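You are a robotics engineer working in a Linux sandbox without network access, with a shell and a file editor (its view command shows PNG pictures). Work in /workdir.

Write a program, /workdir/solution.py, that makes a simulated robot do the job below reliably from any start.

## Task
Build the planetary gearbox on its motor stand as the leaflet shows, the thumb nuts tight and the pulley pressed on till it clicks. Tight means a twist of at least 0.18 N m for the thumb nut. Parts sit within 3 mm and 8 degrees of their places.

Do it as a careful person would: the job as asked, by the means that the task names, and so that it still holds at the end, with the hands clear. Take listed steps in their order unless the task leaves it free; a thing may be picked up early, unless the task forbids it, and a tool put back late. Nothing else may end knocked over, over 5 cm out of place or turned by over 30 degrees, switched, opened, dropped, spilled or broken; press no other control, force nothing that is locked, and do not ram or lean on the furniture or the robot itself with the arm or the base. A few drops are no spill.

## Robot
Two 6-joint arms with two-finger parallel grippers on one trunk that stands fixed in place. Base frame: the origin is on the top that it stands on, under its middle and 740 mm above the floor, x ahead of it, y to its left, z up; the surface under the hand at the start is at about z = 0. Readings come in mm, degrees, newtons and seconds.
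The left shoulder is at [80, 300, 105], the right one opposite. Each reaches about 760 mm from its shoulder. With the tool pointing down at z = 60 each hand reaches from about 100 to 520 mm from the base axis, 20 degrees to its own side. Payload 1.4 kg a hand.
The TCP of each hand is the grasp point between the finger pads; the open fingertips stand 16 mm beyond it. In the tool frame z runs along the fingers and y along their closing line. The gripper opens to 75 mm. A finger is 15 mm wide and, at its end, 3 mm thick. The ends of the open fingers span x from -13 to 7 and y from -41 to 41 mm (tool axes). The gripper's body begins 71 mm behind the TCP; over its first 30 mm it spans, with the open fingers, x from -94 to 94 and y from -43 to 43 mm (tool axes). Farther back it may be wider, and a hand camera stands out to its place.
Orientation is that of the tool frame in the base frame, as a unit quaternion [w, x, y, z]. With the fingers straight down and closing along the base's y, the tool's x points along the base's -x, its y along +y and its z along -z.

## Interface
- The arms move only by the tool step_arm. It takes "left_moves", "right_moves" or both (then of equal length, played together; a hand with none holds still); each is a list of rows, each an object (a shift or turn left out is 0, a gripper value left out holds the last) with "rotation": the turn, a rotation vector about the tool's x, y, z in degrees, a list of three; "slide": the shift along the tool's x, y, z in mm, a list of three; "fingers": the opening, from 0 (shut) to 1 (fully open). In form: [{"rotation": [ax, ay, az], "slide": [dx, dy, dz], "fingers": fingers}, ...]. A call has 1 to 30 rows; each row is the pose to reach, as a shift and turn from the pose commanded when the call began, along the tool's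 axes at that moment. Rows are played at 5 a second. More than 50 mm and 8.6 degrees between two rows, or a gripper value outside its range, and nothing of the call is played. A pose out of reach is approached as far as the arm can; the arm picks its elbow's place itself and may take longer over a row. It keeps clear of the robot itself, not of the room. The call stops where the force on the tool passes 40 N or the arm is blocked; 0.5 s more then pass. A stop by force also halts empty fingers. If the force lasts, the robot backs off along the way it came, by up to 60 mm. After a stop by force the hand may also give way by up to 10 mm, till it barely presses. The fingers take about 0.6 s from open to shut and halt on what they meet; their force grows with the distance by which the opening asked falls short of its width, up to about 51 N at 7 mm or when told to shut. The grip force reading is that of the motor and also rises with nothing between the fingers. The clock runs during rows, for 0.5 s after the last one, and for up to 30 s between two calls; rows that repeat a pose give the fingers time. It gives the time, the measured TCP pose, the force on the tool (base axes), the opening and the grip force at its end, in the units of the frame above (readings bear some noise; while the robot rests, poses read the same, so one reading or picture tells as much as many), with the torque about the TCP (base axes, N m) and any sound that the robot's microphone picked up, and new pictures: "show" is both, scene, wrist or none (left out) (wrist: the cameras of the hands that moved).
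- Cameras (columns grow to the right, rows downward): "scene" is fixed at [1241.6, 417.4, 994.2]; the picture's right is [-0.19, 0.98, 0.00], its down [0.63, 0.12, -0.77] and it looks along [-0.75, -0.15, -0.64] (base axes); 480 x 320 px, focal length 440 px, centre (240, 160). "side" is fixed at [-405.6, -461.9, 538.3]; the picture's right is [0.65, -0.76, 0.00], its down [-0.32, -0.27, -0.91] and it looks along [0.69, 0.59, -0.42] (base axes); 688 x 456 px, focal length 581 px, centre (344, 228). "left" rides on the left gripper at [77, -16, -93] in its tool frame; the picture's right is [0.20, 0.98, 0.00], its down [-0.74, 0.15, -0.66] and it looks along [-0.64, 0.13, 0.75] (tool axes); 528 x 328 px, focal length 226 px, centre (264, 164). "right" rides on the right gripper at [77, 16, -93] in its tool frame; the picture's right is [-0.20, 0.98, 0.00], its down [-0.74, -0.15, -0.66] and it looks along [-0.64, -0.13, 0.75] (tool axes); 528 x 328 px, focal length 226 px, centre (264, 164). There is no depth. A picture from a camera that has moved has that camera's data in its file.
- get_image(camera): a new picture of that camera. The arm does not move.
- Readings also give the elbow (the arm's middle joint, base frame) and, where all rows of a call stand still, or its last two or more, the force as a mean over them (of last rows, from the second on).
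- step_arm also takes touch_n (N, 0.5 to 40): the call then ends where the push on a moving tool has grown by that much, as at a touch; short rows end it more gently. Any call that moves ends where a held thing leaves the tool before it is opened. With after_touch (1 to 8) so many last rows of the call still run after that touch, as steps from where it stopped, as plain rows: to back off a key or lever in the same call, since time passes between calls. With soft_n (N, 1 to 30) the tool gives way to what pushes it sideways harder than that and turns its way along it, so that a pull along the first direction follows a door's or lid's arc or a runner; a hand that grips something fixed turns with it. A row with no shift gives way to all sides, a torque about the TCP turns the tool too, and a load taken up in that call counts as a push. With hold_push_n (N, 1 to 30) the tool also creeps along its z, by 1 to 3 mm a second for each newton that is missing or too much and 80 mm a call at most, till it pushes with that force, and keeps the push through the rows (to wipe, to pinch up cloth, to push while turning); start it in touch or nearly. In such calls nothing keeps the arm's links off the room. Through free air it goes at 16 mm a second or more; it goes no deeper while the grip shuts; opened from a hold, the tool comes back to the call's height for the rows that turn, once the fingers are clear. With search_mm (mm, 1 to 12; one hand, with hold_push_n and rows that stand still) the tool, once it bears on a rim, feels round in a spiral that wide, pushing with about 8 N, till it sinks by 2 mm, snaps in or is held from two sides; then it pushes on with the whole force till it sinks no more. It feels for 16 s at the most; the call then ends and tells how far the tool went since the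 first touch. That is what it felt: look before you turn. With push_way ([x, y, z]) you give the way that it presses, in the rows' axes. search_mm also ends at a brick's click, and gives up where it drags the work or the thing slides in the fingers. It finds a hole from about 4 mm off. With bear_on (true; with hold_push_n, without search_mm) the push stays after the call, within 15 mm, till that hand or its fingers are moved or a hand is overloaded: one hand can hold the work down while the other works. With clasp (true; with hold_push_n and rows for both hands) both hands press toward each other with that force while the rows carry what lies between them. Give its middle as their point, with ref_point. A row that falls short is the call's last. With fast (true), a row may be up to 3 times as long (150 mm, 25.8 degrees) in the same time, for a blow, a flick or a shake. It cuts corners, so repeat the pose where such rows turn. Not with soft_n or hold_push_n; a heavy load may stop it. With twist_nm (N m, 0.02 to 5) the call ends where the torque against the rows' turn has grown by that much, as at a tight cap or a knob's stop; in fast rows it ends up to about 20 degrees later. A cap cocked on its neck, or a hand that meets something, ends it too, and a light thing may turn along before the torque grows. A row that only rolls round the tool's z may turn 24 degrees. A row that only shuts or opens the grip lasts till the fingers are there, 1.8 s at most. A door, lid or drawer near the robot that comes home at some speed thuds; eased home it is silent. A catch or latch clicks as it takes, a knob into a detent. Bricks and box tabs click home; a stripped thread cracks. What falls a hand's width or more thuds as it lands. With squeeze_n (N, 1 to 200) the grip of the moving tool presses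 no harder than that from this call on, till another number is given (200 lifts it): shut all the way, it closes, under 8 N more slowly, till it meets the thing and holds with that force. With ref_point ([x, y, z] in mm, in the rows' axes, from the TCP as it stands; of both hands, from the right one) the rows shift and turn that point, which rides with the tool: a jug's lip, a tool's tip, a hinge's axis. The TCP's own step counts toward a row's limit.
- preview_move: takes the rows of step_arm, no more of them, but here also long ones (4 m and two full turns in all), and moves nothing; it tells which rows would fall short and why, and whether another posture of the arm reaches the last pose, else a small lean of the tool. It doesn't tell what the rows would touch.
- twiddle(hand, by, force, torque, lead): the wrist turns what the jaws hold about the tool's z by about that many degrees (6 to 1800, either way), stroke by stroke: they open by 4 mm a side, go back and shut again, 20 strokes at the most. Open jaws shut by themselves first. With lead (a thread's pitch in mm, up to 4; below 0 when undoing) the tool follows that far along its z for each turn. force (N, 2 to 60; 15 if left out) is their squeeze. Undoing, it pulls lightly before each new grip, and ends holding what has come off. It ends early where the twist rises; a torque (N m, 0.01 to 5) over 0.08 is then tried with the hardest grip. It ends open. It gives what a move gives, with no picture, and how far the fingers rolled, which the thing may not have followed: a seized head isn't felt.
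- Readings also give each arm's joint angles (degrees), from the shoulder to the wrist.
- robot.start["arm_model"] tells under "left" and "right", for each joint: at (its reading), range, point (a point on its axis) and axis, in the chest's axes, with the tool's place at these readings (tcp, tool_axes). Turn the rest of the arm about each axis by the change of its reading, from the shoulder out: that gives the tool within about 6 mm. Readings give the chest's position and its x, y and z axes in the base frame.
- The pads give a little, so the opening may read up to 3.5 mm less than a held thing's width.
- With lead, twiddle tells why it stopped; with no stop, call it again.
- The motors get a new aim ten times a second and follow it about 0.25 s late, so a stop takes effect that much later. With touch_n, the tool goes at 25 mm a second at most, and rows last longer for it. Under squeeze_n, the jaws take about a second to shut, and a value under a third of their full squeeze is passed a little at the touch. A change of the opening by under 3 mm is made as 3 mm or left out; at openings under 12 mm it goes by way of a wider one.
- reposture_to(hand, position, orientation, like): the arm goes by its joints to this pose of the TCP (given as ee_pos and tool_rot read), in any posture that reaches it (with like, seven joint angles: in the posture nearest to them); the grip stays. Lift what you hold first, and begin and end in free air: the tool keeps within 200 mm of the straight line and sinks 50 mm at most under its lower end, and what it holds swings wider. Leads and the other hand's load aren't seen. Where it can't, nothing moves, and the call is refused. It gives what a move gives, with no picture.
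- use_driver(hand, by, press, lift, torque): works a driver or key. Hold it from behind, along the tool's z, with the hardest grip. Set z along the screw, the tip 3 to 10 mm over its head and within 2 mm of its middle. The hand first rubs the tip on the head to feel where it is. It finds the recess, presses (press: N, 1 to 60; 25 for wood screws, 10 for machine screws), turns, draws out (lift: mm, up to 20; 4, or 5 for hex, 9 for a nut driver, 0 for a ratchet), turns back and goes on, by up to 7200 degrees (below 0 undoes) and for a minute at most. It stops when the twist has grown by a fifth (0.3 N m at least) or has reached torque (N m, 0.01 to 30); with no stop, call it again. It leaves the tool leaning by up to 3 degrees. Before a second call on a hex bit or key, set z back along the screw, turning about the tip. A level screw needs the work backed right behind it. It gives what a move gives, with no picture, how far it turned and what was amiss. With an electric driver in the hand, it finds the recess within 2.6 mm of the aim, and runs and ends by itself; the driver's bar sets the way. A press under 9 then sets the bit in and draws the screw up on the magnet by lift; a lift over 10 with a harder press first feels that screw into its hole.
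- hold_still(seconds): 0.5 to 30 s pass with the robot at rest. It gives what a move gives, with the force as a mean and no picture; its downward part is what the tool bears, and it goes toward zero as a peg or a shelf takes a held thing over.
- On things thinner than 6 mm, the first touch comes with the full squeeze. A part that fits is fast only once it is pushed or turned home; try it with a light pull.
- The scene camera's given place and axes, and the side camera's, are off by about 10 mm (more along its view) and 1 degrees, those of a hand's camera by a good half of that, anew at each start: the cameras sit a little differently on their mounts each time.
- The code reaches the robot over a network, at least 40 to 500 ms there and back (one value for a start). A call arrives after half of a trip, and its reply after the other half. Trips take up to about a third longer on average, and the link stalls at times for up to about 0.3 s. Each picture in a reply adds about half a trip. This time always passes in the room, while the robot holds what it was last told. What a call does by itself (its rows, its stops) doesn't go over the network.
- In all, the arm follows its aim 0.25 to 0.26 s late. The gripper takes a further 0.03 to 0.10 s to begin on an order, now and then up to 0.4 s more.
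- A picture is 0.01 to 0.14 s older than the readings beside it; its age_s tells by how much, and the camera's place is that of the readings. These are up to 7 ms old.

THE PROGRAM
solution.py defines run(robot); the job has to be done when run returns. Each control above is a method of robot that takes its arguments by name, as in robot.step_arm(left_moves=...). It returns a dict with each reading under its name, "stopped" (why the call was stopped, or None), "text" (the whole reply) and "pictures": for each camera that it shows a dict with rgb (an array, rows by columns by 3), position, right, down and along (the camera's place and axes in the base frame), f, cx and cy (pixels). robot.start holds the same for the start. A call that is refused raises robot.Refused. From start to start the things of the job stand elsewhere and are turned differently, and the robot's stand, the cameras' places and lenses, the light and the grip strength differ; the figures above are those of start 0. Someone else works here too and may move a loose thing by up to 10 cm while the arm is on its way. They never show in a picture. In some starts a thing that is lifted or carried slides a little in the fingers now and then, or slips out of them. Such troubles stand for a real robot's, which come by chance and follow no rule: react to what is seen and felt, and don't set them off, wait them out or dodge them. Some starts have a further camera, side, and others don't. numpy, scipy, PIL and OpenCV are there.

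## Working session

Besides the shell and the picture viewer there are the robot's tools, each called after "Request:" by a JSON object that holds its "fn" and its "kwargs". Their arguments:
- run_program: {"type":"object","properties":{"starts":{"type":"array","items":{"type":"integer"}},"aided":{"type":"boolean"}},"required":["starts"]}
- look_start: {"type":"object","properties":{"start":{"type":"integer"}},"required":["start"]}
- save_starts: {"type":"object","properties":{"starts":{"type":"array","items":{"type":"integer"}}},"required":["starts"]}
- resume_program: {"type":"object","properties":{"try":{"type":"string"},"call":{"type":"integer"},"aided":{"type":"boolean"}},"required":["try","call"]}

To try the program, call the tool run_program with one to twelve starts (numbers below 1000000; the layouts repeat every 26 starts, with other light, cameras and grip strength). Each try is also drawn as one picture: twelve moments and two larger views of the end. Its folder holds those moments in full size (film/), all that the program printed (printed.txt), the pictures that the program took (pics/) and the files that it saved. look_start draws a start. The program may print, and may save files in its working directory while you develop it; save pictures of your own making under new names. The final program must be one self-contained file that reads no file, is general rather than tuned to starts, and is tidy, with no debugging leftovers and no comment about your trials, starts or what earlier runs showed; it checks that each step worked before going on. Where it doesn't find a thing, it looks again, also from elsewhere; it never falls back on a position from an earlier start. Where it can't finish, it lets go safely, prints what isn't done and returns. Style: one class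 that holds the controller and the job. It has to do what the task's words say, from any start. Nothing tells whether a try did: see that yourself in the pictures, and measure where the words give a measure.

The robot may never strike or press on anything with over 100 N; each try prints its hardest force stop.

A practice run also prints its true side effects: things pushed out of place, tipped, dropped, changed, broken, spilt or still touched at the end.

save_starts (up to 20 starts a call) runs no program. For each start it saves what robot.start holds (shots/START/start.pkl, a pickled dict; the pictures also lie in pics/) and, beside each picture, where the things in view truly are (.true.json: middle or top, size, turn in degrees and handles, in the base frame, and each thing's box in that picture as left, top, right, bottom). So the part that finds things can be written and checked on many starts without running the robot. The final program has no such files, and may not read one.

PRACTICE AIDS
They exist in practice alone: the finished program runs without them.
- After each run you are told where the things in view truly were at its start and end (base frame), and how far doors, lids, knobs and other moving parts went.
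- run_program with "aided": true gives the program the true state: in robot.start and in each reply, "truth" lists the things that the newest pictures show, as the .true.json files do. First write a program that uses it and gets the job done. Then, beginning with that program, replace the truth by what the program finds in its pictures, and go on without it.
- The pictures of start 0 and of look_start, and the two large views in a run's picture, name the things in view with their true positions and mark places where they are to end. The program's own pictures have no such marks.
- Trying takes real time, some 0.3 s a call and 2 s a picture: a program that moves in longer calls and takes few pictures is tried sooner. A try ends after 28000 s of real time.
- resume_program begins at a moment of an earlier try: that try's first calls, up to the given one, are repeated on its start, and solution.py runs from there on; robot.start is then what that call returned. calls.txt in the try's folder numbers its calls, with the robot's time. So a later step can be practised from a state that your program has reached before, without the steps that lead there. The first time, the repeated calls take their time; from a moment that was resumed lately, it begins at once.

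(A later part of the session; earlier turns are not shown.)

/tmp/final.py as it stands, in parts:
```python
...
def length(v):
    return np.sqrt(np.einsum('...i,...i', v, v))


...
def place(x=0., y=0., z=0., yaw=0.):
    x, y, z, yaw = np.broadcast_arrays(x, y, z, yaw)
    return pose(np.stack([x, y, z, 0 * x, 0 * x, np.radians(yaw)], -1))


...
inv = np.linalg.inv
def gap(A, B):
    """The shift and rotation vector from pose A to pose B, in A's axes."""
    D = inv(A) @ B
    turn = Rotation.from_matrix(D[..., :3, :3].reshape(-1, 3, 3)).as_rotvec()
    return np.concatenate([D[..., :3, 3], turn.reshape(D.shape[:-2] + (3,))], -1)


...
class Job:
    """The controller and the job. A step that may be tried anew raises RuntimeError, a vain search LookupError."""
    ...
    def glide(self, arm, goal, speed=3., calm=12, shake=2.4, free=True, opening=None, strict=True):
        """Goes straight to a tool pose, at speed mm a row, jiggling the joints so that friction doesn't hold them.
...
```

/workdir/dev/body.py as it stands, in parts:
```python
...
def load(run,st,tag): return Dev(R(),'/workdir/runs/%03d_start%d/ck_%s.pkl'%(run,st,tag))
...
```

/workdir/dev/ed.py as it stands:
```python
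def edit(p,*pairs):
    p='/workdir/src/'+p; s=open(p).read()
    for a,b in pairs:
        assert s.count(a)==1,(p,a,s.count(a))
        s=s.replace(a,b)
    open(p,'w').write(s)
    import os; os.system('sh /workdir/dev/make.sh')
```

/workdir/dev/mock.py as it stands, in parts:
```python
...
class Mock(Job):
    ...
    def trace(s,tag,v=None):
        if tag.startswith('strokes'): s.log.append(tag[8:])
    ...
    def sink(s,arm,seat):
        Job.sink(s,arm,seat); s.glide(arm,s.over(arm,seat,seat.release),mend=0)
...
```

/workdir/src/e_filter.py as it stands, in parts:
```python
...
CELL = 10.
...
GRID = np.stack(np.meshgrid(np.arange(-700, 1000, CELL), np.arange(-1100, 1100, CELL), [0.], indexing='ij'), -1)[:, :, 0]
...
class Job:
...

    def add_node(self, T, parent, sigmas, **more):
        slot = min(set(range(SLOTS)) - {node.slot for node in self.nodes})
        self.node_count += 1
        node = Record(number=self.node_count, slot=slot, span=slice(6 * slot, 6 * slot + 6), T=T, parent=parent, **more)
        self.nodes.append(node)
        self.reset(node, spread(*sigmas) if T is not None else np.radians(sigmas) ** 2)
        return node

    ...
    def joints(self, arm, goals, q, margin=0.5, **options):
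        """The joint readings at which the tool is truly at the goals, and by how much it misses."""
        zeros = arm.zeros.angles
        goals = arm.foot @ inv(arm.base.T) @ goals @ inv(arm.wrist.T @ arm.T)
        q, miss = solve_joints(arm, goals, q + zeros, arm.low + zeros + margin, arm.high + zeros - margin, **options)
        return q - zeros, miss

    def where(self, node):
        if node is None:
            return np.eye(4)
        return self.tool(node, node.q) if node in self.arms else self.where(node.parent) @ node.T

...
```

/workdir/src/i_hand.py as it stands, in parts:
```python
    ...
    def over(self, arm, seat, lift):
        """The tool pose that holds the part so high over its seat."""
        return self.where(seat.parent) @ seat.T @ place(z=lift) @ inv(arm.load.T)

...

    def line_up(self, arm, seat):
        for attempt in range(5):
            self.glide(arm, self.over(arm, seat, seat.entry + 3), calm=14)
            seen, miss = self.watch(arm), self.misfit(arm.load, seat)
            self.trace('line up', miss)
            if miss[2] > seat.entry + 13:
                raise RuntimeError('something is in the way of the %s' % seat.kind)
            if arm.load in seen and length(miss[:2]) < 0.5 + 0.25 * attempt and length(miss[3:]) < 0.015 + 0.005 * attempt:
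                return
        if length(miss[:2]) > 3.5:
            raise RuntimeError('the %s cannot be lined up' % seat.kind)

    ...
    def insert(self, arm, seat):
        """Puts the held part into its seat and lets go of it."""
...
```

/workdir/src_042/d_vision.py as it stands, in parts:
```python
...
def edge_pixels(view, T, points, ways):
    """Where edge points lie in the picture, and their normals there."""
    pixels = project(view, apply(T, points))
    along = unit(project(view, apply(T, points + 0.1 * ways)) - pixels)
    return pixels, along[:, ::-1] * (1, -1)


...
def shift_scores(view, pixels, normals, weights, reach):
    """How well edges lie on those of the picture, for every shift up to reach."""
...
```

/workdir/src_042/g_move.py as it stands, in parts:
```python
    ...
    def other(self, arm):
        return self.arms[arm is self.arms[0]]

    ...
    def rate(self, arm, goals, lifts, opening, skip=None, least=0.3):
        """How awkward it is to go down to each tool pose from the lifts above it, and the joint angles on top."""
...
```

```bash
cd /workdir; python3 - <<'E'
import sys; sys.path.insert(0,'/workdir/dev')
from ed import edit
edit('i_hand.py',
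('''    def line_up(self, arm, seat):
        for attempt in range(5):
            self.glide(arm, self.over(arm, seat, seat.entry + 3), calm=14)
''','''    def line_up(self, arm, seat):
        """Holds the part just clear of its seat and corrects its place by what the camera shows."""
        for attempt in range(5):
            self.glide(arm, self.over(arm, seat, seat.entry + max(3, arm.load.shape.radius / 13)), calm=14)
'''))
E
cat dev/final.py; python3 dev/final.py /tmp/final.py; awk 'length>120{print FILENAME":"FNR": "$0}' src/*.py | grep -v trace; cat src/d_vision.py src/z_tail.py
```

```text
"""final.py [out]: the sources without their trace lines"""
import sys,glob,re
src=''.join(open(f).read() for f in sorted(glob.glob('/workdir/src/[a-z]_*.py')))
src=''.join(l for l in src.splitlines(True) if not re.match(r'\s*(if [^:]*: )?self\.trace\(',l))
assert 'self.trace(' not in src
open(sys.argv[1] if len(sys.argv)>1 else '/workdir/solution.py','w').write(src)
src/d_vision.py:152:             scores = scores + shift_scores(view, *edge_pixels(view, T, points, ways), weights * (points[:, 2] > -35), 34)
src/e_filter.py:13: GRID = np.stack(np.meshgrid(np.arange(-700, 1000, CELL), np.arange(-1100, 1100, CELL), [0.], indexing='ij'), -1)[:, :, 0]
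src/f_see.py:25:             if first in self.parts and length(gap(first.T, second.T)[:2]) < min(first.shape.radius, second.shape.radius):
src/f_see.py:286:         clear = cv2.morphologyEx(np.uint8(clear), cv2.MORPH_CLOSE, cv2.getStructuringElement(cv2.MORPH_ELLIPSE, (13, 13)))
src/g_move.py:121:         own, far = (np.array([[*a.foot[:2, 3], z, r] for z, r in ((20, 42), (50, 42), (100, 52))]) for a in (arm, other))
src/g_move.py:202:         shifts = [(0, 0, 20), (0, 0, 45), (0, 0, 80), (0, 0, 120), (0, 0, 165), (70, 0, 50), (70, 0, 150), (160, 0, 100),
src/g_move.py:276:         costs = overhang + 10 * np.maximum(20 - clear, 0) + np.maximum(110 - apart, 0) + 0.1 * np.abs(qs - other.q).max(1)
src/h_find.py:32:         worth = np.where(self.sharpness > 0.2, self.off_mat < 0, 0.3)[::3, ::3].ravel() * np.clip((800 - reach) / 200, 0, 1)
src/i_hand.py:246:             if arm.load in seen and length(miss[:2]) < 0.5 + 0.25 * attempt and length(miss[3:]) < 0.015 + 0.005 * attempt:
src/i_hand.py:258:         path = self.joints(arm, self.where(seat.parent) @ seat.T @ place(x, y, height, turns) @ inv(arm.load.T), arm.q)[0]
src/j_nut.py:13:             if len(free) > 12 and np.isfinite(self.rate(arm, axis @ grips[free[[len(free) // 2]]], (28,), hold.opening)[0]):

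# ---------------------------------------------------------------- pictures


def make_view(picture):
    """A picture with what the edge fits need of it."""
    rgb = picture['rgb'].astype(np.float32)
    image, light = (cv2.GaussianBlur(rgb ** gamma, (0, 0), 0.6) for gamma in (1, 2.2))
    gx, gy = cv2.Sobel(image, -1, 1, 0, scale=1 / 8), cv2.Sobel(image, -1, 0, 1, scale=1 / 8)
    xx, xy, yy = (gx * gx).sum(2), (gx * gy).sum(2), (gy * gy).sum(2)
    grain = np.dstack([xx - yy, 2 * xy]) / (xx + yy + 1e-3)[..., None]
    return Record(image=image, light=light, grain=grain, contrast=np.sqrt(xx + yy), focal=picture['f'],
                  centre=np.array([picture['cx'], picture['cy']]) - 0.5, free=np.ones(image.shape[:2], bool),
                  told=axes_pose([picture['right'], picture['down'], picture['along']], picture['position']))


def colour_labels(view, mat):
    """Labels each pixel by its colour beside the mat's; also gives the mat's colour in this picture."""
    logs = np.log(cv2.GaussianBlur(view.image, (0, 0), 0.6) + 12)
    chroma = logs[..., ::2] - logs[..., 1:2]
    greenish = (chroma.sum(2) < -0.2) & (chroma[..., 0] < -0.08) & (chroma[..., 1] < 0.08) & view.free
    if greenish.mean() > 0.05:
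        mat = np.median(chroma[greenish], 0)
    cast = (mat[0] - mat[1] + 0.4 * -mat.sum()) / 2
    red, blue = chroma[..., 0] - cast, chroma[..., 1] + cast
    labels = np.where(red + blue < 0.45 * mat.sum(), MAT, PLAIN).astype(np.uint8)
    labels[(blue > 0.08) & (blue - red > 0.4)] = BLUE
    warm = (red - blue > 0.4) & (red > -0.1)
    hue = blue / np.minimum(blue - red, -0.01)
    labels[warm] = np.where(hue > 0.78, YELLOW, ORANGE)[warm]
    labels[(red > 0.2) & (hue < 0.35)] = RED
    return labels, mat


def project(view, points):
    return points[..., :2] / np.maximum(points[..., 2:], 1) * view.focal + view.centre


def in_sight(view, points):
    """Which points of the camera's frame fall on the free part of the picture, and their pixels."""
    height, width = view.free.shape
    pixels = np.round(project(view, points))
    inside = (points[..., 2] > 15) & (pixels > 2).all(-1) & (pixels < (width - 3, height - 3)).all(-1)
    column, row = np.moveaxis((pixels * inside[..., None]).astype(int), -1, 0)
    return inside & view.free[row, column], (row, column)


def outline_mask(view, groups, grow=0):
    """The pixels within the convex outline of each group of points of the camera's frame."""
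    mask = np.zeros(view.free.shape, np.uint8)
    for points in groups:
        pixels = np.round(np.clip(project(view, points), -3000, 3000)).astype(np.int32)
        cv2.fillConvexPoly(mask, cv2.convexHull(pixels), 1)
    return cv2.dilate(mask, np.ones((2 * grow + 1,) * 2, np.uint8)) > 0


def unhidden(view, T, points, blockers):
    """The indices of the points of a part at T that are in sight and behind none of the blockers."""
    i = np.nonzero(in_sight(view, apply(T, points))[0])[0]
    for shape, B in blockers:
        back = inv(B)
        i = i[~hidden(shape, apply(back @ T, points[i]), back[:3, 3])]
    return i


def contour(shape, T, every=1):
    """The indices of the model's edge points that face the camera as an outline or a crease."""
    rays = unit(inv(T)[:3, 3] - shape.points)
    one, other = (shape.one * rays).sum(1) > 0, (shape.other * rays).sum(1) > 0
    showing = ((one ^ other) | (shape.crease & one)) & (np.abs((shape.ways * rays).sum(1)) < 0.95)
    return np.nonzero(showing)[0][::every]


def edge_pixels(view, T, points, ways):
    """Where edge points lie in the picture, and their normals there."""
    pixels = project(view, apply(T, points))
    along = unit(project(view, apply(T, points + 0.1 * ways)) - pixels)
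    return pixels, along[:, ::-1] * (1, -1)


def doubled(normals):
    return np.c_[normals[:, 0] ** 2 - normals[:, 1] ** 2, 2 * normals[:, 0] * normals[:, 1]]


def shift_scores(view, pixels, normals, weights, reach):
    """How well edges lie on those of the picture, for every shift up to reach."""
    if not hasattr(view, 'edges'):
        strength = view.contrast / (view.contrast + 8) * view.free
        view.edges = cv2.GaussianBlur(view.grain * np.float32(strength[..., None]), (0, 0), 1)
    low = np.floor(pixels.min(0)).astype(int)
    size = np.ceil(pixels.max(0)).astype(int) - low + 1
    template = np.zeros((size[1], size[0], 2), np.float32)
    np.add.at(template, tuple(np.round(pixels - low).astype(int).T[::-1]), doubled(normals) * weights[:, None])
    padded = cv2.copyMakeBorder(view.edges, *[reach] * 4, cv2.BORDER_CONSTANT)
    window = padded[low[1]:low[1] + size[1] + 2 * reach, low[0]:low[0] + size[0] + 2 * reach]
    return cv2.matchTemplate(window, template, cv2.TM_CCORR) / weights.sum()


def fit_edges(view, T, points, ways, weights, prior, prior_info, widths):
    """Moves the pose T till the edge points lie on the picture's edges, matching within ever fewer pixels."""
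    rows = np.arange(len(points))
    for width in widths:
        pixels, normals = edge_pixels(view, T, points, ways)
        steps = np.arange(-np.ceil(2.5 * width) - 1, np.ceil(2.5 * width) + 1.01, 0.5)
        x, y = np.float32(pixels.T[..., None] + normals.T[..., None] * steps)
        profile = cv2.remap(view.light, x, y, cv2.INTER_CUBIC, borderMode=cv2.BORDER_REPLICATE)
        slope = length(profile[:, 2:] - profile[:, :-2])
        before, peak, after = slope[:, :-2], slope[:, 1:-1], slope[:, 2:]
        is_peak = (peak >= before) & (peak > after)
        offsets = steps[2:-2] + is_peak * 0.25 * (before - after) / np.minimum(before - 2 * peak + after, -1e-6)
        agreement = (cv2.remap(view.grain, x, y, cv2.INTER_LINEAR)[:, 2:-2] * doubled(normals)[:, None]).sum(2)
        contrast = 1.1 * cv2.remap(view.contrast, x, y, cv2.INTER_LINEAR)[:, 2:-2]
        strength = is_peak * contrast ** 2 / (contrast ** 2 + 60) * np.clip(0.2 + agreement, 0, 1)
        seen = apply(T, points)
        pull = (np.c_[normals, -(normals * seen[:, :2]).sum(1) / seen[:, 2]] * view.focal / seen[:, 2:]) @ T[:3, :3]
        J = np.c_[pull, np.cross(points, pull)]
        step, away = np.zeros(6), gap(prior, T)
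        for _ in range(4):
            misses = offsets - (J @ step)[:, None]
            liking = strength * np.exp(-0.5 * (misses / width) ** 2)
            best = (liking * np.minimum(contrast, 60) ** 0.5).argmax(1)
            trust = weights * liking[rows, best]
            info, force = (J.T * trust) @ J, J.T @ (trust * misses[rows, best])
            change = np.linalg.solve(info + prior_info, force - prior_info @ (away + step))
            step += change
        T = T @ pose(step)
    away = gap(prior, T)
    return Record(T=T, info=info, force=force - info @ change, score=trust.sum() / weights.sum(),
                  surprise=away @ prior_info @ away)


def finger_edges(opening, eye):
    """The fingers' outline as seen from the eye: points and directions in the tool frame."""
    model = edge_model([loft(rings[1:], creased=False) for rings in finger_rings(opening)], 2.)
    i = contour(model, place(*-eye))
    i = i[model.points[i, 2] > FINGER[1, 0] + 0.1]
    return model.points[i], model.ways[i]


def find_mount(shots, told):
    """The camera's pose on the tool, from pictures of the fingers at known openings."""
    def outline(view, opening, T):
        points, ways = finger_edges(opening, inv(T)[:3, 3])
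        i = in_sight(view, apply(T, points))[0]
        return points[i], ways[i], np.ones(i.sum())

    trials = []
    for depth in range(-27, 28, 3):
        T, scores = place(z=depth) @ inv(told), 0
        for view, opening in shots:
            points, ways, weights = outline(view, opening, T)
            scores = scores + shift_scores(view, *edge_pixels(view, T, points, ways), weights * (points[:, 2] > -35), 34)
        shift = (np.array(np.unravel_index(scores.argmax(), scores.shape))[::-1] - 34) * T[2, 3] / view.focal
        trials.append((scores.max(), place(*shift) @ T))
    T = max(trials, key=lambda trial: trial[0])[1]
    to_camera = adjoint(inv(told))
    prior_info = to_camera.T @ np.diag(1 / spread(4, 4, 9, 0.4, 0.4, 0.4)) @ to_camera
    for width in 4, 3, 2, 1.5, 1, 0.8, 0.8:
        fits = [fit_edges(view, T, *outline(view, opening, T), T, 1e9 * np.eye(6), [width]) for view, opening in shots]
        T = T @ pose(np.linalg.solve(sum(f.info for f in fits) + prior_info,
                                     sum(f.force for f in fits) - prior_info @ gap(inv(told), T)))
    return inv(T)


def mask_hand(view, mount, opening):
    """Takes the gripper out of the free part of a hand camera's picture."""
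    groups = [rings[k:k + 2].reshape(-1, 3) for rings in finger_rings(opening) for k in range(len(FINGER) - 1)]
    groups.append(np.array(list(itertools.product((-96, 12), (-70, 70), (-100, -64))), float))
    view.free &= ~outline_mask(view, [apply(inv(mount), points) for points in groups], 2)


def mask_spheres(view, centres, radii):
    """Takes what spheres in the camera's frame cover out of the free part of the picture."""
    height, width = view.free.shape
    pixels = np.stack(np.meshgrid(np.arange(2, width + 2, 4), np.arange(2, height + 2, 4)), -1) - view.centre
    rays = unit(np.dstack([pixels, np.full(pixels.shape[:2], view.focal)]))
    covered = (rays @ centres.T > np.sqrt(np.maximum(length(centres) ** 2 - radii ** 2, 100))).any(-1)
    view.free &= ~covered.repeat(4, 0).repeat(4, 1)[:height, :width]


def run(robot):
    Job(robot).run()
```

```bash
cd /workdir; python3 - <<'E'
import sys; sys.path.insert(0,'/workdir/dev')
from ed import edit
edit('d_vision.py',('''            scores = scores + shift_scores(view, *edge_pixels(view, T, points, ways), weights * (points[:, 2] > -35), 34)
''','''            near_tips = weights * (points[:, 2] > -35)
            scores = scores + shift_scores(view, *edge_pixels(view, T, points, ways), near_tips, 34)
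'''))
edit('e_filter.py',('''GRID = np.stack(np.meshgrid(np.arange(-700, 1000, CELL), np.arange(-1100, 1100, CELL), [0.], indexing='ij'), -1)[:, :, 0]
''','''GRID = np.moveaxis(np.mgrid[-700:1000:CELL, -1100:1100:CELL, 0:1], 0, -1)[:, :, 0]  # the cells of the map of the mat
'''))
edit('f_see.py',('''            if first in self.parts and length(gap(first.T, second.T)[:2]) < min(first.shape.radius, second.shape.radius):
''','''            apart = length(gap(first.T, second.T)[:2])
            if first in self.parts and apart < min(first.shape.radius, second.shape.radius):
'''),
('''        clear = cv2.morphologyEx(np.uint8(clear), cv2.MORPH_CLOSE, cv2.getStructuringElement(cv2.MORPH_ELLIPSE, (13, 13)))
''','''        disc = cv2.getStructuringElement(cv2.MORPH_ELLIPSE, (13, 13))
        clear = cv2.morphologyEx(np.uint8(clear), cv2.MORPH_CLOSE, disc)
'''))
edit('g_move.py',('''        own, far = (np.array([[*a.foot[:2, 3], z, r] for z, r in ((20, 42), (50, 42), (100, 52))]) for a in (arm, other))
''','''        own, far = (np.array([[*a.foot[:2, 3], z, r] for z, r in ((20, 42), (50, 42), (100, 52))])
                    for a in (arm, other))
'''),
('''        shifts = [(0, 0, 20), (0, 0, 45), (0, 0, 80), (0, 0, 120), (0, 0, 165), (70, 0, 50), (70, 0, 150), (160, 0, 100),
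                  (-50, 0, 60), (90, 0, 8), (20, 70, 12), (20, -70, 12)] @ np.array([[x, y, 0], [-y, x, 0], [0, 0, 1]])
''','''        axes = np.array([[x, y, 0], [-y, x, 0], [0, 0, 1]])
        shifts = [(0, 0, 20), (0, 0, 45), (0, 0, 80), (0, 0, 120), (0, 0, 165), (70, 0, 50), (70, 0, 150),
                  (160, 0, 100), (-50, 0, 60), (90, 0, 8), (20, 70, 12), (20, -70, 12)] @ axes
'''),
('''        costs = overhang + 10 * np.maximum(20 - clear, 0) + np.maximum(110 - apart, 0) + 0.1 * np.abs(qs - other.q).max(1)
''','''        costs = overhang + 10 * np.maximum(20 - clear, 0) + np.maximum(110 - apart, 0)
        costs += 0.1 * np.abs(qs - other.q).max(1)
'''))
edit('h_find.py',('''        worth = np.where(self.sharpness > 0.2, self.off_mat < 0, 0.3)[::3, ::3].ravel() * np.clip((800 - reach) / 200, 0, 1)
''','''        on_mat = np.where(self.sharpness > 0.2, self.off_mat < 0, 0.3)[::3, ::3].ravel()
        worth = on_mat * np.clip((800 - reach) / 200, 0, 1)
'''))
edit('i_hand.py',('''            if arm.load in seen and length(miss[:2]) < 0.5 + 0.25 * attempt and length(miss[3:]) < 0.015 + 0.005 * attempt:
''','''            centred, square = length(miss[:2]) < 0.5 + 0.25 * attempt, length(miss[3:]) < 0.015 + 0.005 * attempt
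            if arm.load in seen and centred and square:
'''),
('''        path = self.joints(arm, self.where(seat.parent) @ seat.T @ place(x, y, height, turns) @ inv(arm.load.T), arm.q)[0]
''','''        places = self.where(seat.parent) @ seat.T @ place(x, y, height, turns)
        path = self.joints(arm, places @ inv(arm.load.T), arm.q)[0]
'''))
edit('j_nut.py',('''            if len(free) > 12 and np.isfinite(self.rate(arm, axis @ grips[free[[len(free) // 2]]], (28,), hold.opening)[0]):
''','''            if len(free) <= 12:
                continue
            if np.isfinite(self.rate(arm, axis @ grips[free[[len(free) // 2]]], (28,), hold.opening)[0]):
'''))
E
python3 dev/final.py /tmp/final.py; awk 'length>120{print FNR": "$0}' /tmp/final.py; cd /tmp; python3 - <<'E'
import numpy as np, final, ast, re, collections
G=np.stack(np.meshgrid(np.arange(-700, 1000, 10.), np.arange(-1100, 1100, 10.), [0.], indexing='ij'), -1)[:, :, 0]
print(G.shape, final.GRID.shape, final.GRID.dtype, np.array_equal(G,final.GRID), final.GRID.flags['C_CONTIGUOUS'])
src=open('/tmp/final.py').read(); tree=ast.parse(src)
# unused locals, attributes, functions and constants
for f in ast.walk(tree):
    if isinstance(f,ast.FunctionDef):
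        st={n.id for n in ast.walk(f) if isinstance(n,ast.Name) and isinstance(n.ctx,ast.Store)}|{a.arg for a in f.args.args}
        ld={n.id for n in ast.walk(f) if isinstance(n,ast.Name) and isinstance(n.ctx,ast.Load)}
        if st-ld-{'_'}: print('unused in',f.name,st-ld-{'_'})
        if len(re.findall(r'\b%s\b'%f.name,src))<2: print('unused def',f.name)
stored={n.attr for n in ast.walk(tree) if isinstance(n,ast.Attribute) and isinstance(n.ctx,ast.Store)}
for c in ast.walk(tree):
    if isinstance(c,ast.Call) and getattr(c.func,'id',getattr(c.func,'attr',''))in('Record','add_node'): stored|={k.arg for k in c.keywords if k.arg}
loaded={n.attr for n in ast.walk(tree) if isinstance(n,ast.Attribute) and isinstance(n.ctx,ast.Load)}
print('attrs never read',stored-loaded)
print('consts',[w for w in set(re.findall(r'\b[A-Z][A-Z_]{2,}\b',src)) if len(re.findall(r'\b%s\b'%w,src))<2])
print(len(src.splitlines()))
E
```

```text
(170, 220, 3) (170, 220, 3) float64 True False
unused def __init__
unused in links {'self'}
unused in joints {'self'}
unused in aimed {'self'}
unused in first_guess {'self'}
unused in steps_between {'self'}
attrs never read {'number'}
consts ['TM_CCORR', 'INTER_CUBIC', 'BORDER_CONSTANT', 'CHAIN_APPROX_SIMPLE', 'BORDER_REPLICATE', 'RETR_CCOMP', 'MORPH_CLOSE', 'MORPH_ELLIPSE']
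2075
```

```bash
cd /workdir; python3 - <<'E'
import sys; sys.path.insert(0,'/workdir/dev')
from ed import edit
edit('e_filter.py',("np.moveaxis(np.mgrid[-700:1000:CELL, -1100:1100:CELL, 0:1], 0, -1)[:, :, 0]","np.stack(np.mgrid[-700:1000:CELL, -1100:1100:CELL, 0:1], -1)[:, :, 0]"),
('''    def add_node(self, T, parent, sigmas, **more):
''','''    def add_node(self, T, parent, sigmas, **more):
        """Gives a new node six of the filter's states; its number keeps it unequal to every other."""
'''))
E
python3 dev/final.py /tmp/final.py; cd /tmp; python3 -c "
import final; print(final.GRID.shape, final.GRID.flags['C_CONTIGUOUS'])"; cd /workdir; sed -n 1,200p dev/mock.py | cut -c1-200 | head -70; (OMP_NUM_THREADS=1 timeout 400 python3 dev/mock.py 1 2 > /tmp/m1.txt 2>&1 &  OMP_NUM_THREADS=1 timeout 400 python3 dev/mock.py 8 14 > /tmp/m2.txt 2>&1; wait); tail -n 12 /tmp/m1.txt /tmp/m2.txt | cut -c1-250
```

```text
(170, 220, 3) True
import sys; sys.path.insert(0,'/workdir/dev')
from devjob import *
import glob
from scipy.spatial import ConvexHull
def layout(st):
    seen=[]
    for f in glob.glob('/workdir/shots/%d/pics/*.true.json'%st):
        for t in json.load(open(f))['things']:
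            if t['name']!='leaflet' and not any(t['name']==u['name'] and t['centre']==u['centre'] for u in seen): seen.append(t)
    return truth_parts(seen)
class Robot:
    class Refused(Exception): pass
    def __init__(s,st):
        s.start=pickle.load(open('/workdir/shots/%d/start.pkl'%st,'rb')); s.r={k:v for k,v in s.start.items() if k not in('pictures','arm_model')}; s.t=0; s.n=0
    def step_arm(s,**k):
        j=s.j; r=dict(s.r); s.n+=1
        for a in j.arms:
            rows=k.get(a.side+'_moves')
            if not rows: continue
            assert len(rows)<=30; s.t+=0.2*len(rows)+0.9
            T0=a.command; prev=T0; q=a.q
            for row in rows:
                T=T0@pose(np.r_[row['slide'],np.radians(row['rotation'])]); g=gap(prev,T); prev=T; m=3 if k.get('fast') else 1
                assert length(g[:3])<=50*m and np.degrees(length(g[3:]))<=8.6*m
                q=solve_joints(a,T,q,a.low-12,a.high+5,rounds=2)[0]
            if s.stuck: T=a.read; q=a.q
            x,y,z,w=Rotation.from_matrix(T[:3,:3]).as_quat(); r[a.side+'_ee_pos']=T[:3,3]; r[a.side+'_tool_rot']=[w,x,y,z]
            r[a.side+'_joint angles']=np.r_[q[:2],0,q[2:]]; r[a.side+'_moment']=[0,0,0.6]
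            if 'fingers' in rows[-1]: r[a.side+'_width']=max(rows[-1]['fingers']*75,s.grip if rows[-1]['fingers']==0 else 0)
        r['stopped']=None; r['heard']='snap' if s.stuck else None; s.r=r; return r
    grip=0; stuck=False
class Mock(Job):
    def look(s,arm,view=None): return list(s.parts)
    def trace(s,tag,v=None):
        if tag.startswith('strokes'): s.log.append(tag[8:])
    def grasp(s,plan):
        s.robot.grip=plan.hold.width-1; s.log.append('%s:%s%d%s%s'%(plan.part.kind[:4],plan.arm.side[0],plan.hold.tilt[np.argmin(length(gap(plan.T,plan.hold.T)))],'' if plan.direct else '*','(%.0f)'%p
    def press(s,arm,goal):
        s.glide(arm,goal); s.robot.stuck=True
        try: return Job.press(s,arm,goal)
        finally: s.robot.stuck=False; arm.command=arm.read
    def tighten(s,plan):
        p=s.pushing; s.pushing=lambda a,f:(np.zeros(6),1)
        try: return Job.tighten(s,plan)
        finally: del s.pushing
    def look_elsewhere(s,*a,**k): return False
    def sink(s,arm,seat):
        Job.sink(s,arm,seat); s.glide(arm,s.over(arm,seat,seat.release),mend=0)
    def push_home(s,seat):
        Job.push_home(s,seat)
def make(st,seed=0):
    rb=Robot(st); j=Mock(rb); rb.j=j; j.log=[]; L=layout(st); rng=np.random.default_rng(seed+st)
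    for n,T,_ in L:
        p=j.add_part(n,T,None,(.1,.1,.05,.05,.05,.1))
        if n=='stand': j.stand=p
    pts=np.array([T[:2,3] for _,T,_ in L]+[a.foot[:2,3] for a in j.arms]); H=ConvexHull(pts).equations
    d=(GRID[...,:2]@H[:,:2].T+H[:,2]).max(-1); j.off_mat=d-110; j.mat=j.off_mat<0; j.sharpness[:]=1
    for kind,shape in j.shapes.items():
        while len(j.loose(kind))<shape.count:
            c=GRID[d<10]; c=c[rng.integers(len(c))]
            if all(length(c-p.T[:3,3])>p.shape.radius+shape.radius+35 for p in j.parts) and length(c)>100 and 110<min(length(c-a.foot[:3,3]) for a in j.arms)<620: j.add_part(kind,place(*c),None,(.1,.1
    for a in j.arms: j.play(a,j.steps_between(a,a.q,np.r_[a.q[0],DRAWN_IN],20,5),14)
    j.built=[j.stand]; return j
if __name__=='__main__':
    for st in map(int,sys.argv[1:]):
        t0=time.time(); j=make(st)
        try:
            while len(j.built)<=19 and j.next_step(): pass
            j.withdraw()
        except Exception as e: traceback.print_exc(file=sys.stdout,limit=-2) if not isinstance(e,RuntimeError) else print('FAILED',e)
==> /tmp/m1.txt <==
    ~~~~~~~~~^^^^^^^^^^^^^^^^^^^^^^^^^
TypeError: Mock.sink() takes 3 positional arguments but 4 were given
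== layout 1 built 0 sim 37 calls 12 cpu 8 carr:l0
Traceback (most recent call last):
  File "/workdir/dev/lib.py", line 1999, in install
    self.insert(next((arm for arm in self.arms if arm.load), None) or self.fetch(seat), seat)
    ~~~~~~~~~~~^^^^^^^^^^^^^^^^^^^^^^^^^^^^^^^^^^^^^^^^^^^^^^^^^^^^^^^^^^^^^^^^^^^^^^^^^^^^^^
  File "/workdir/dev/lib.py", line 1800, in insert
    self.sink(arm, seat, seat.release)
    ~~~~~~~~~^^^^^^^^^^^^^^^^^^^^^^^^^
TypeError: Mock.sink() takes 3 positional arguments but 4 were given
== layout 2 built 0 sim 35 calls 12 cpu 7 carr:l0

==> /tmp/m2.txt <==
    ~~~~~~~~~^^^^^^^^^^^^^^^^^^^^^^^^^
TypeError: Mock.sink() takes 3 positional arguments but 4 were given
== layout 8 built 0 sim 38 calls 12 cpu 8 carr:r30
Traceback (most recent call last):
  File "/workdir/dev/lib.py", line 1999, in install
    self.insert(next((arm for arm in self.arms if arm.load), None) or self.fetch(seat), seat)
    ~~~~~~~~~~~^^^^^^^^^^^^^^^^^^^^^^^^^^^^^^^^^^^^^^^^^^^^^^^^^^^^^^^^^^^^^^^^^^^^^^^^^^^^^^
  File "/workdir/dev/lib.py", line 1800, in insert
    self.sink(arm, seat, seat.release)
    ~~~~~~~~~^^^^^^^^^^^^^^^^^^^^^^^^^
TypeError: Mock.sink() takes 3 positional arguments but 4 were given
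== layout 14 built 0 sim 37 calls 12 cpu 8 carr:l0
```

```bash
cd /workdir; python3 - <<'E'
s=open('dev/mock.py').read()
s=s.replace('''    def sink(s,arm,seat):
        Job.sink(s,arm,seat); s.glide(arm,s.over(arm,seat,seat.release),mend=0)''','''    def sink(s,arm,seat,h):
        ok=Job.sink(s,arm,seat,h); s.glide(arm,s.over(arm,seat,h),mend=0); return ok''')
open('dev/mock.py','w').write(s)
E
(OMP_NUM_THREADS=1 timeout 400 python3 dev/mock.py 1 2 > /tmp/m1.txt 2>&1 &  OMP_NUM_THREADS=1 timeout 400 python3 dev/mock.py 8 14 > /tmp/m2.txt 2>&1; wait); tail -n 12 /tmp/m1.txt /tmp/m2.txt | cut -c1-400; rm -rf src_045; cp -r src src_045; python3 dev/final.py; grep -c "trace(" solution.py; grep -n "trace" solution.py
```

```text
==> /tmp/m1.txt <==
== layout 1 built 19 sim 1322 calls 461 cpu 72 carr:l0 sun:l10 plan:l0 plan:l0 plan:l0 ring:l10 gear:l-15 carr:l0 plan:l20 plan:r0* plan:l0 plan:r0* plan:l0 ring:l10 outp:l0 cove:l0 nut:l0 left tilt 10 span 215 nut:l0 left tilt 10 span 220 nut:l0 left tilt 10 span 220 bear:l0 pull:l-15
== layout 2 built 19 sim 1384 calls 496 cpu 60 carr:l0 sun:r30 plan:l0 plan:l0 plan:l10 ring:l10 gear:l0 carr:l10 plan:l10 plan:l20 plan:r0* plan:l0 ring:l10 outp:l10 cove:r30 nut:l0 left tilt 10 span 220 nut:r20 left tilt 10 span 135 nut:r0* nut:l10 left tilt 10 span 135 bear:l10 pull:l10

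==> /tmp/m2.txt <==
== layout 8 built 19 sim 1384 calls 475 cpu 109 carr:r30 sun:l0(12) plan:l0 plan:r0 plan:r0 ring:r10 gear:l0 carr:l45*(17) carr:l0 plan:r0 plan:r-15 plan:r-36* plan:l0 ring:l10 outp:l20 cove:r0 nut:l0 left tilt 10 span 220 nut:r0 right tilt 10 span 220 nut:l10 left tilt 10 span 210 bear:r10 pull:l-15
== layout 14 built 19 sim 1384 calls 492 cpu 62 carr:l0 sun:l45*(15) sun:l10 plan:l0 plan:l0 plan:l0 ring:l10 gear:l0 carr:l10 plan:l0 plan:r0* plan:l0 plan:r30*(13) plan:l0 ring:l10 outp:l0 cove:l0 nut:l0 left tilt 10 span 220 nut:l0 left tilt 0 span 235 nut:r0* nut:l10 left tilt 10 span 165 bear:l10 pull:l20
0
1999:    def trace_fall(self, arm, seat):
2020:                self.trace_fall(arm, seat)
```

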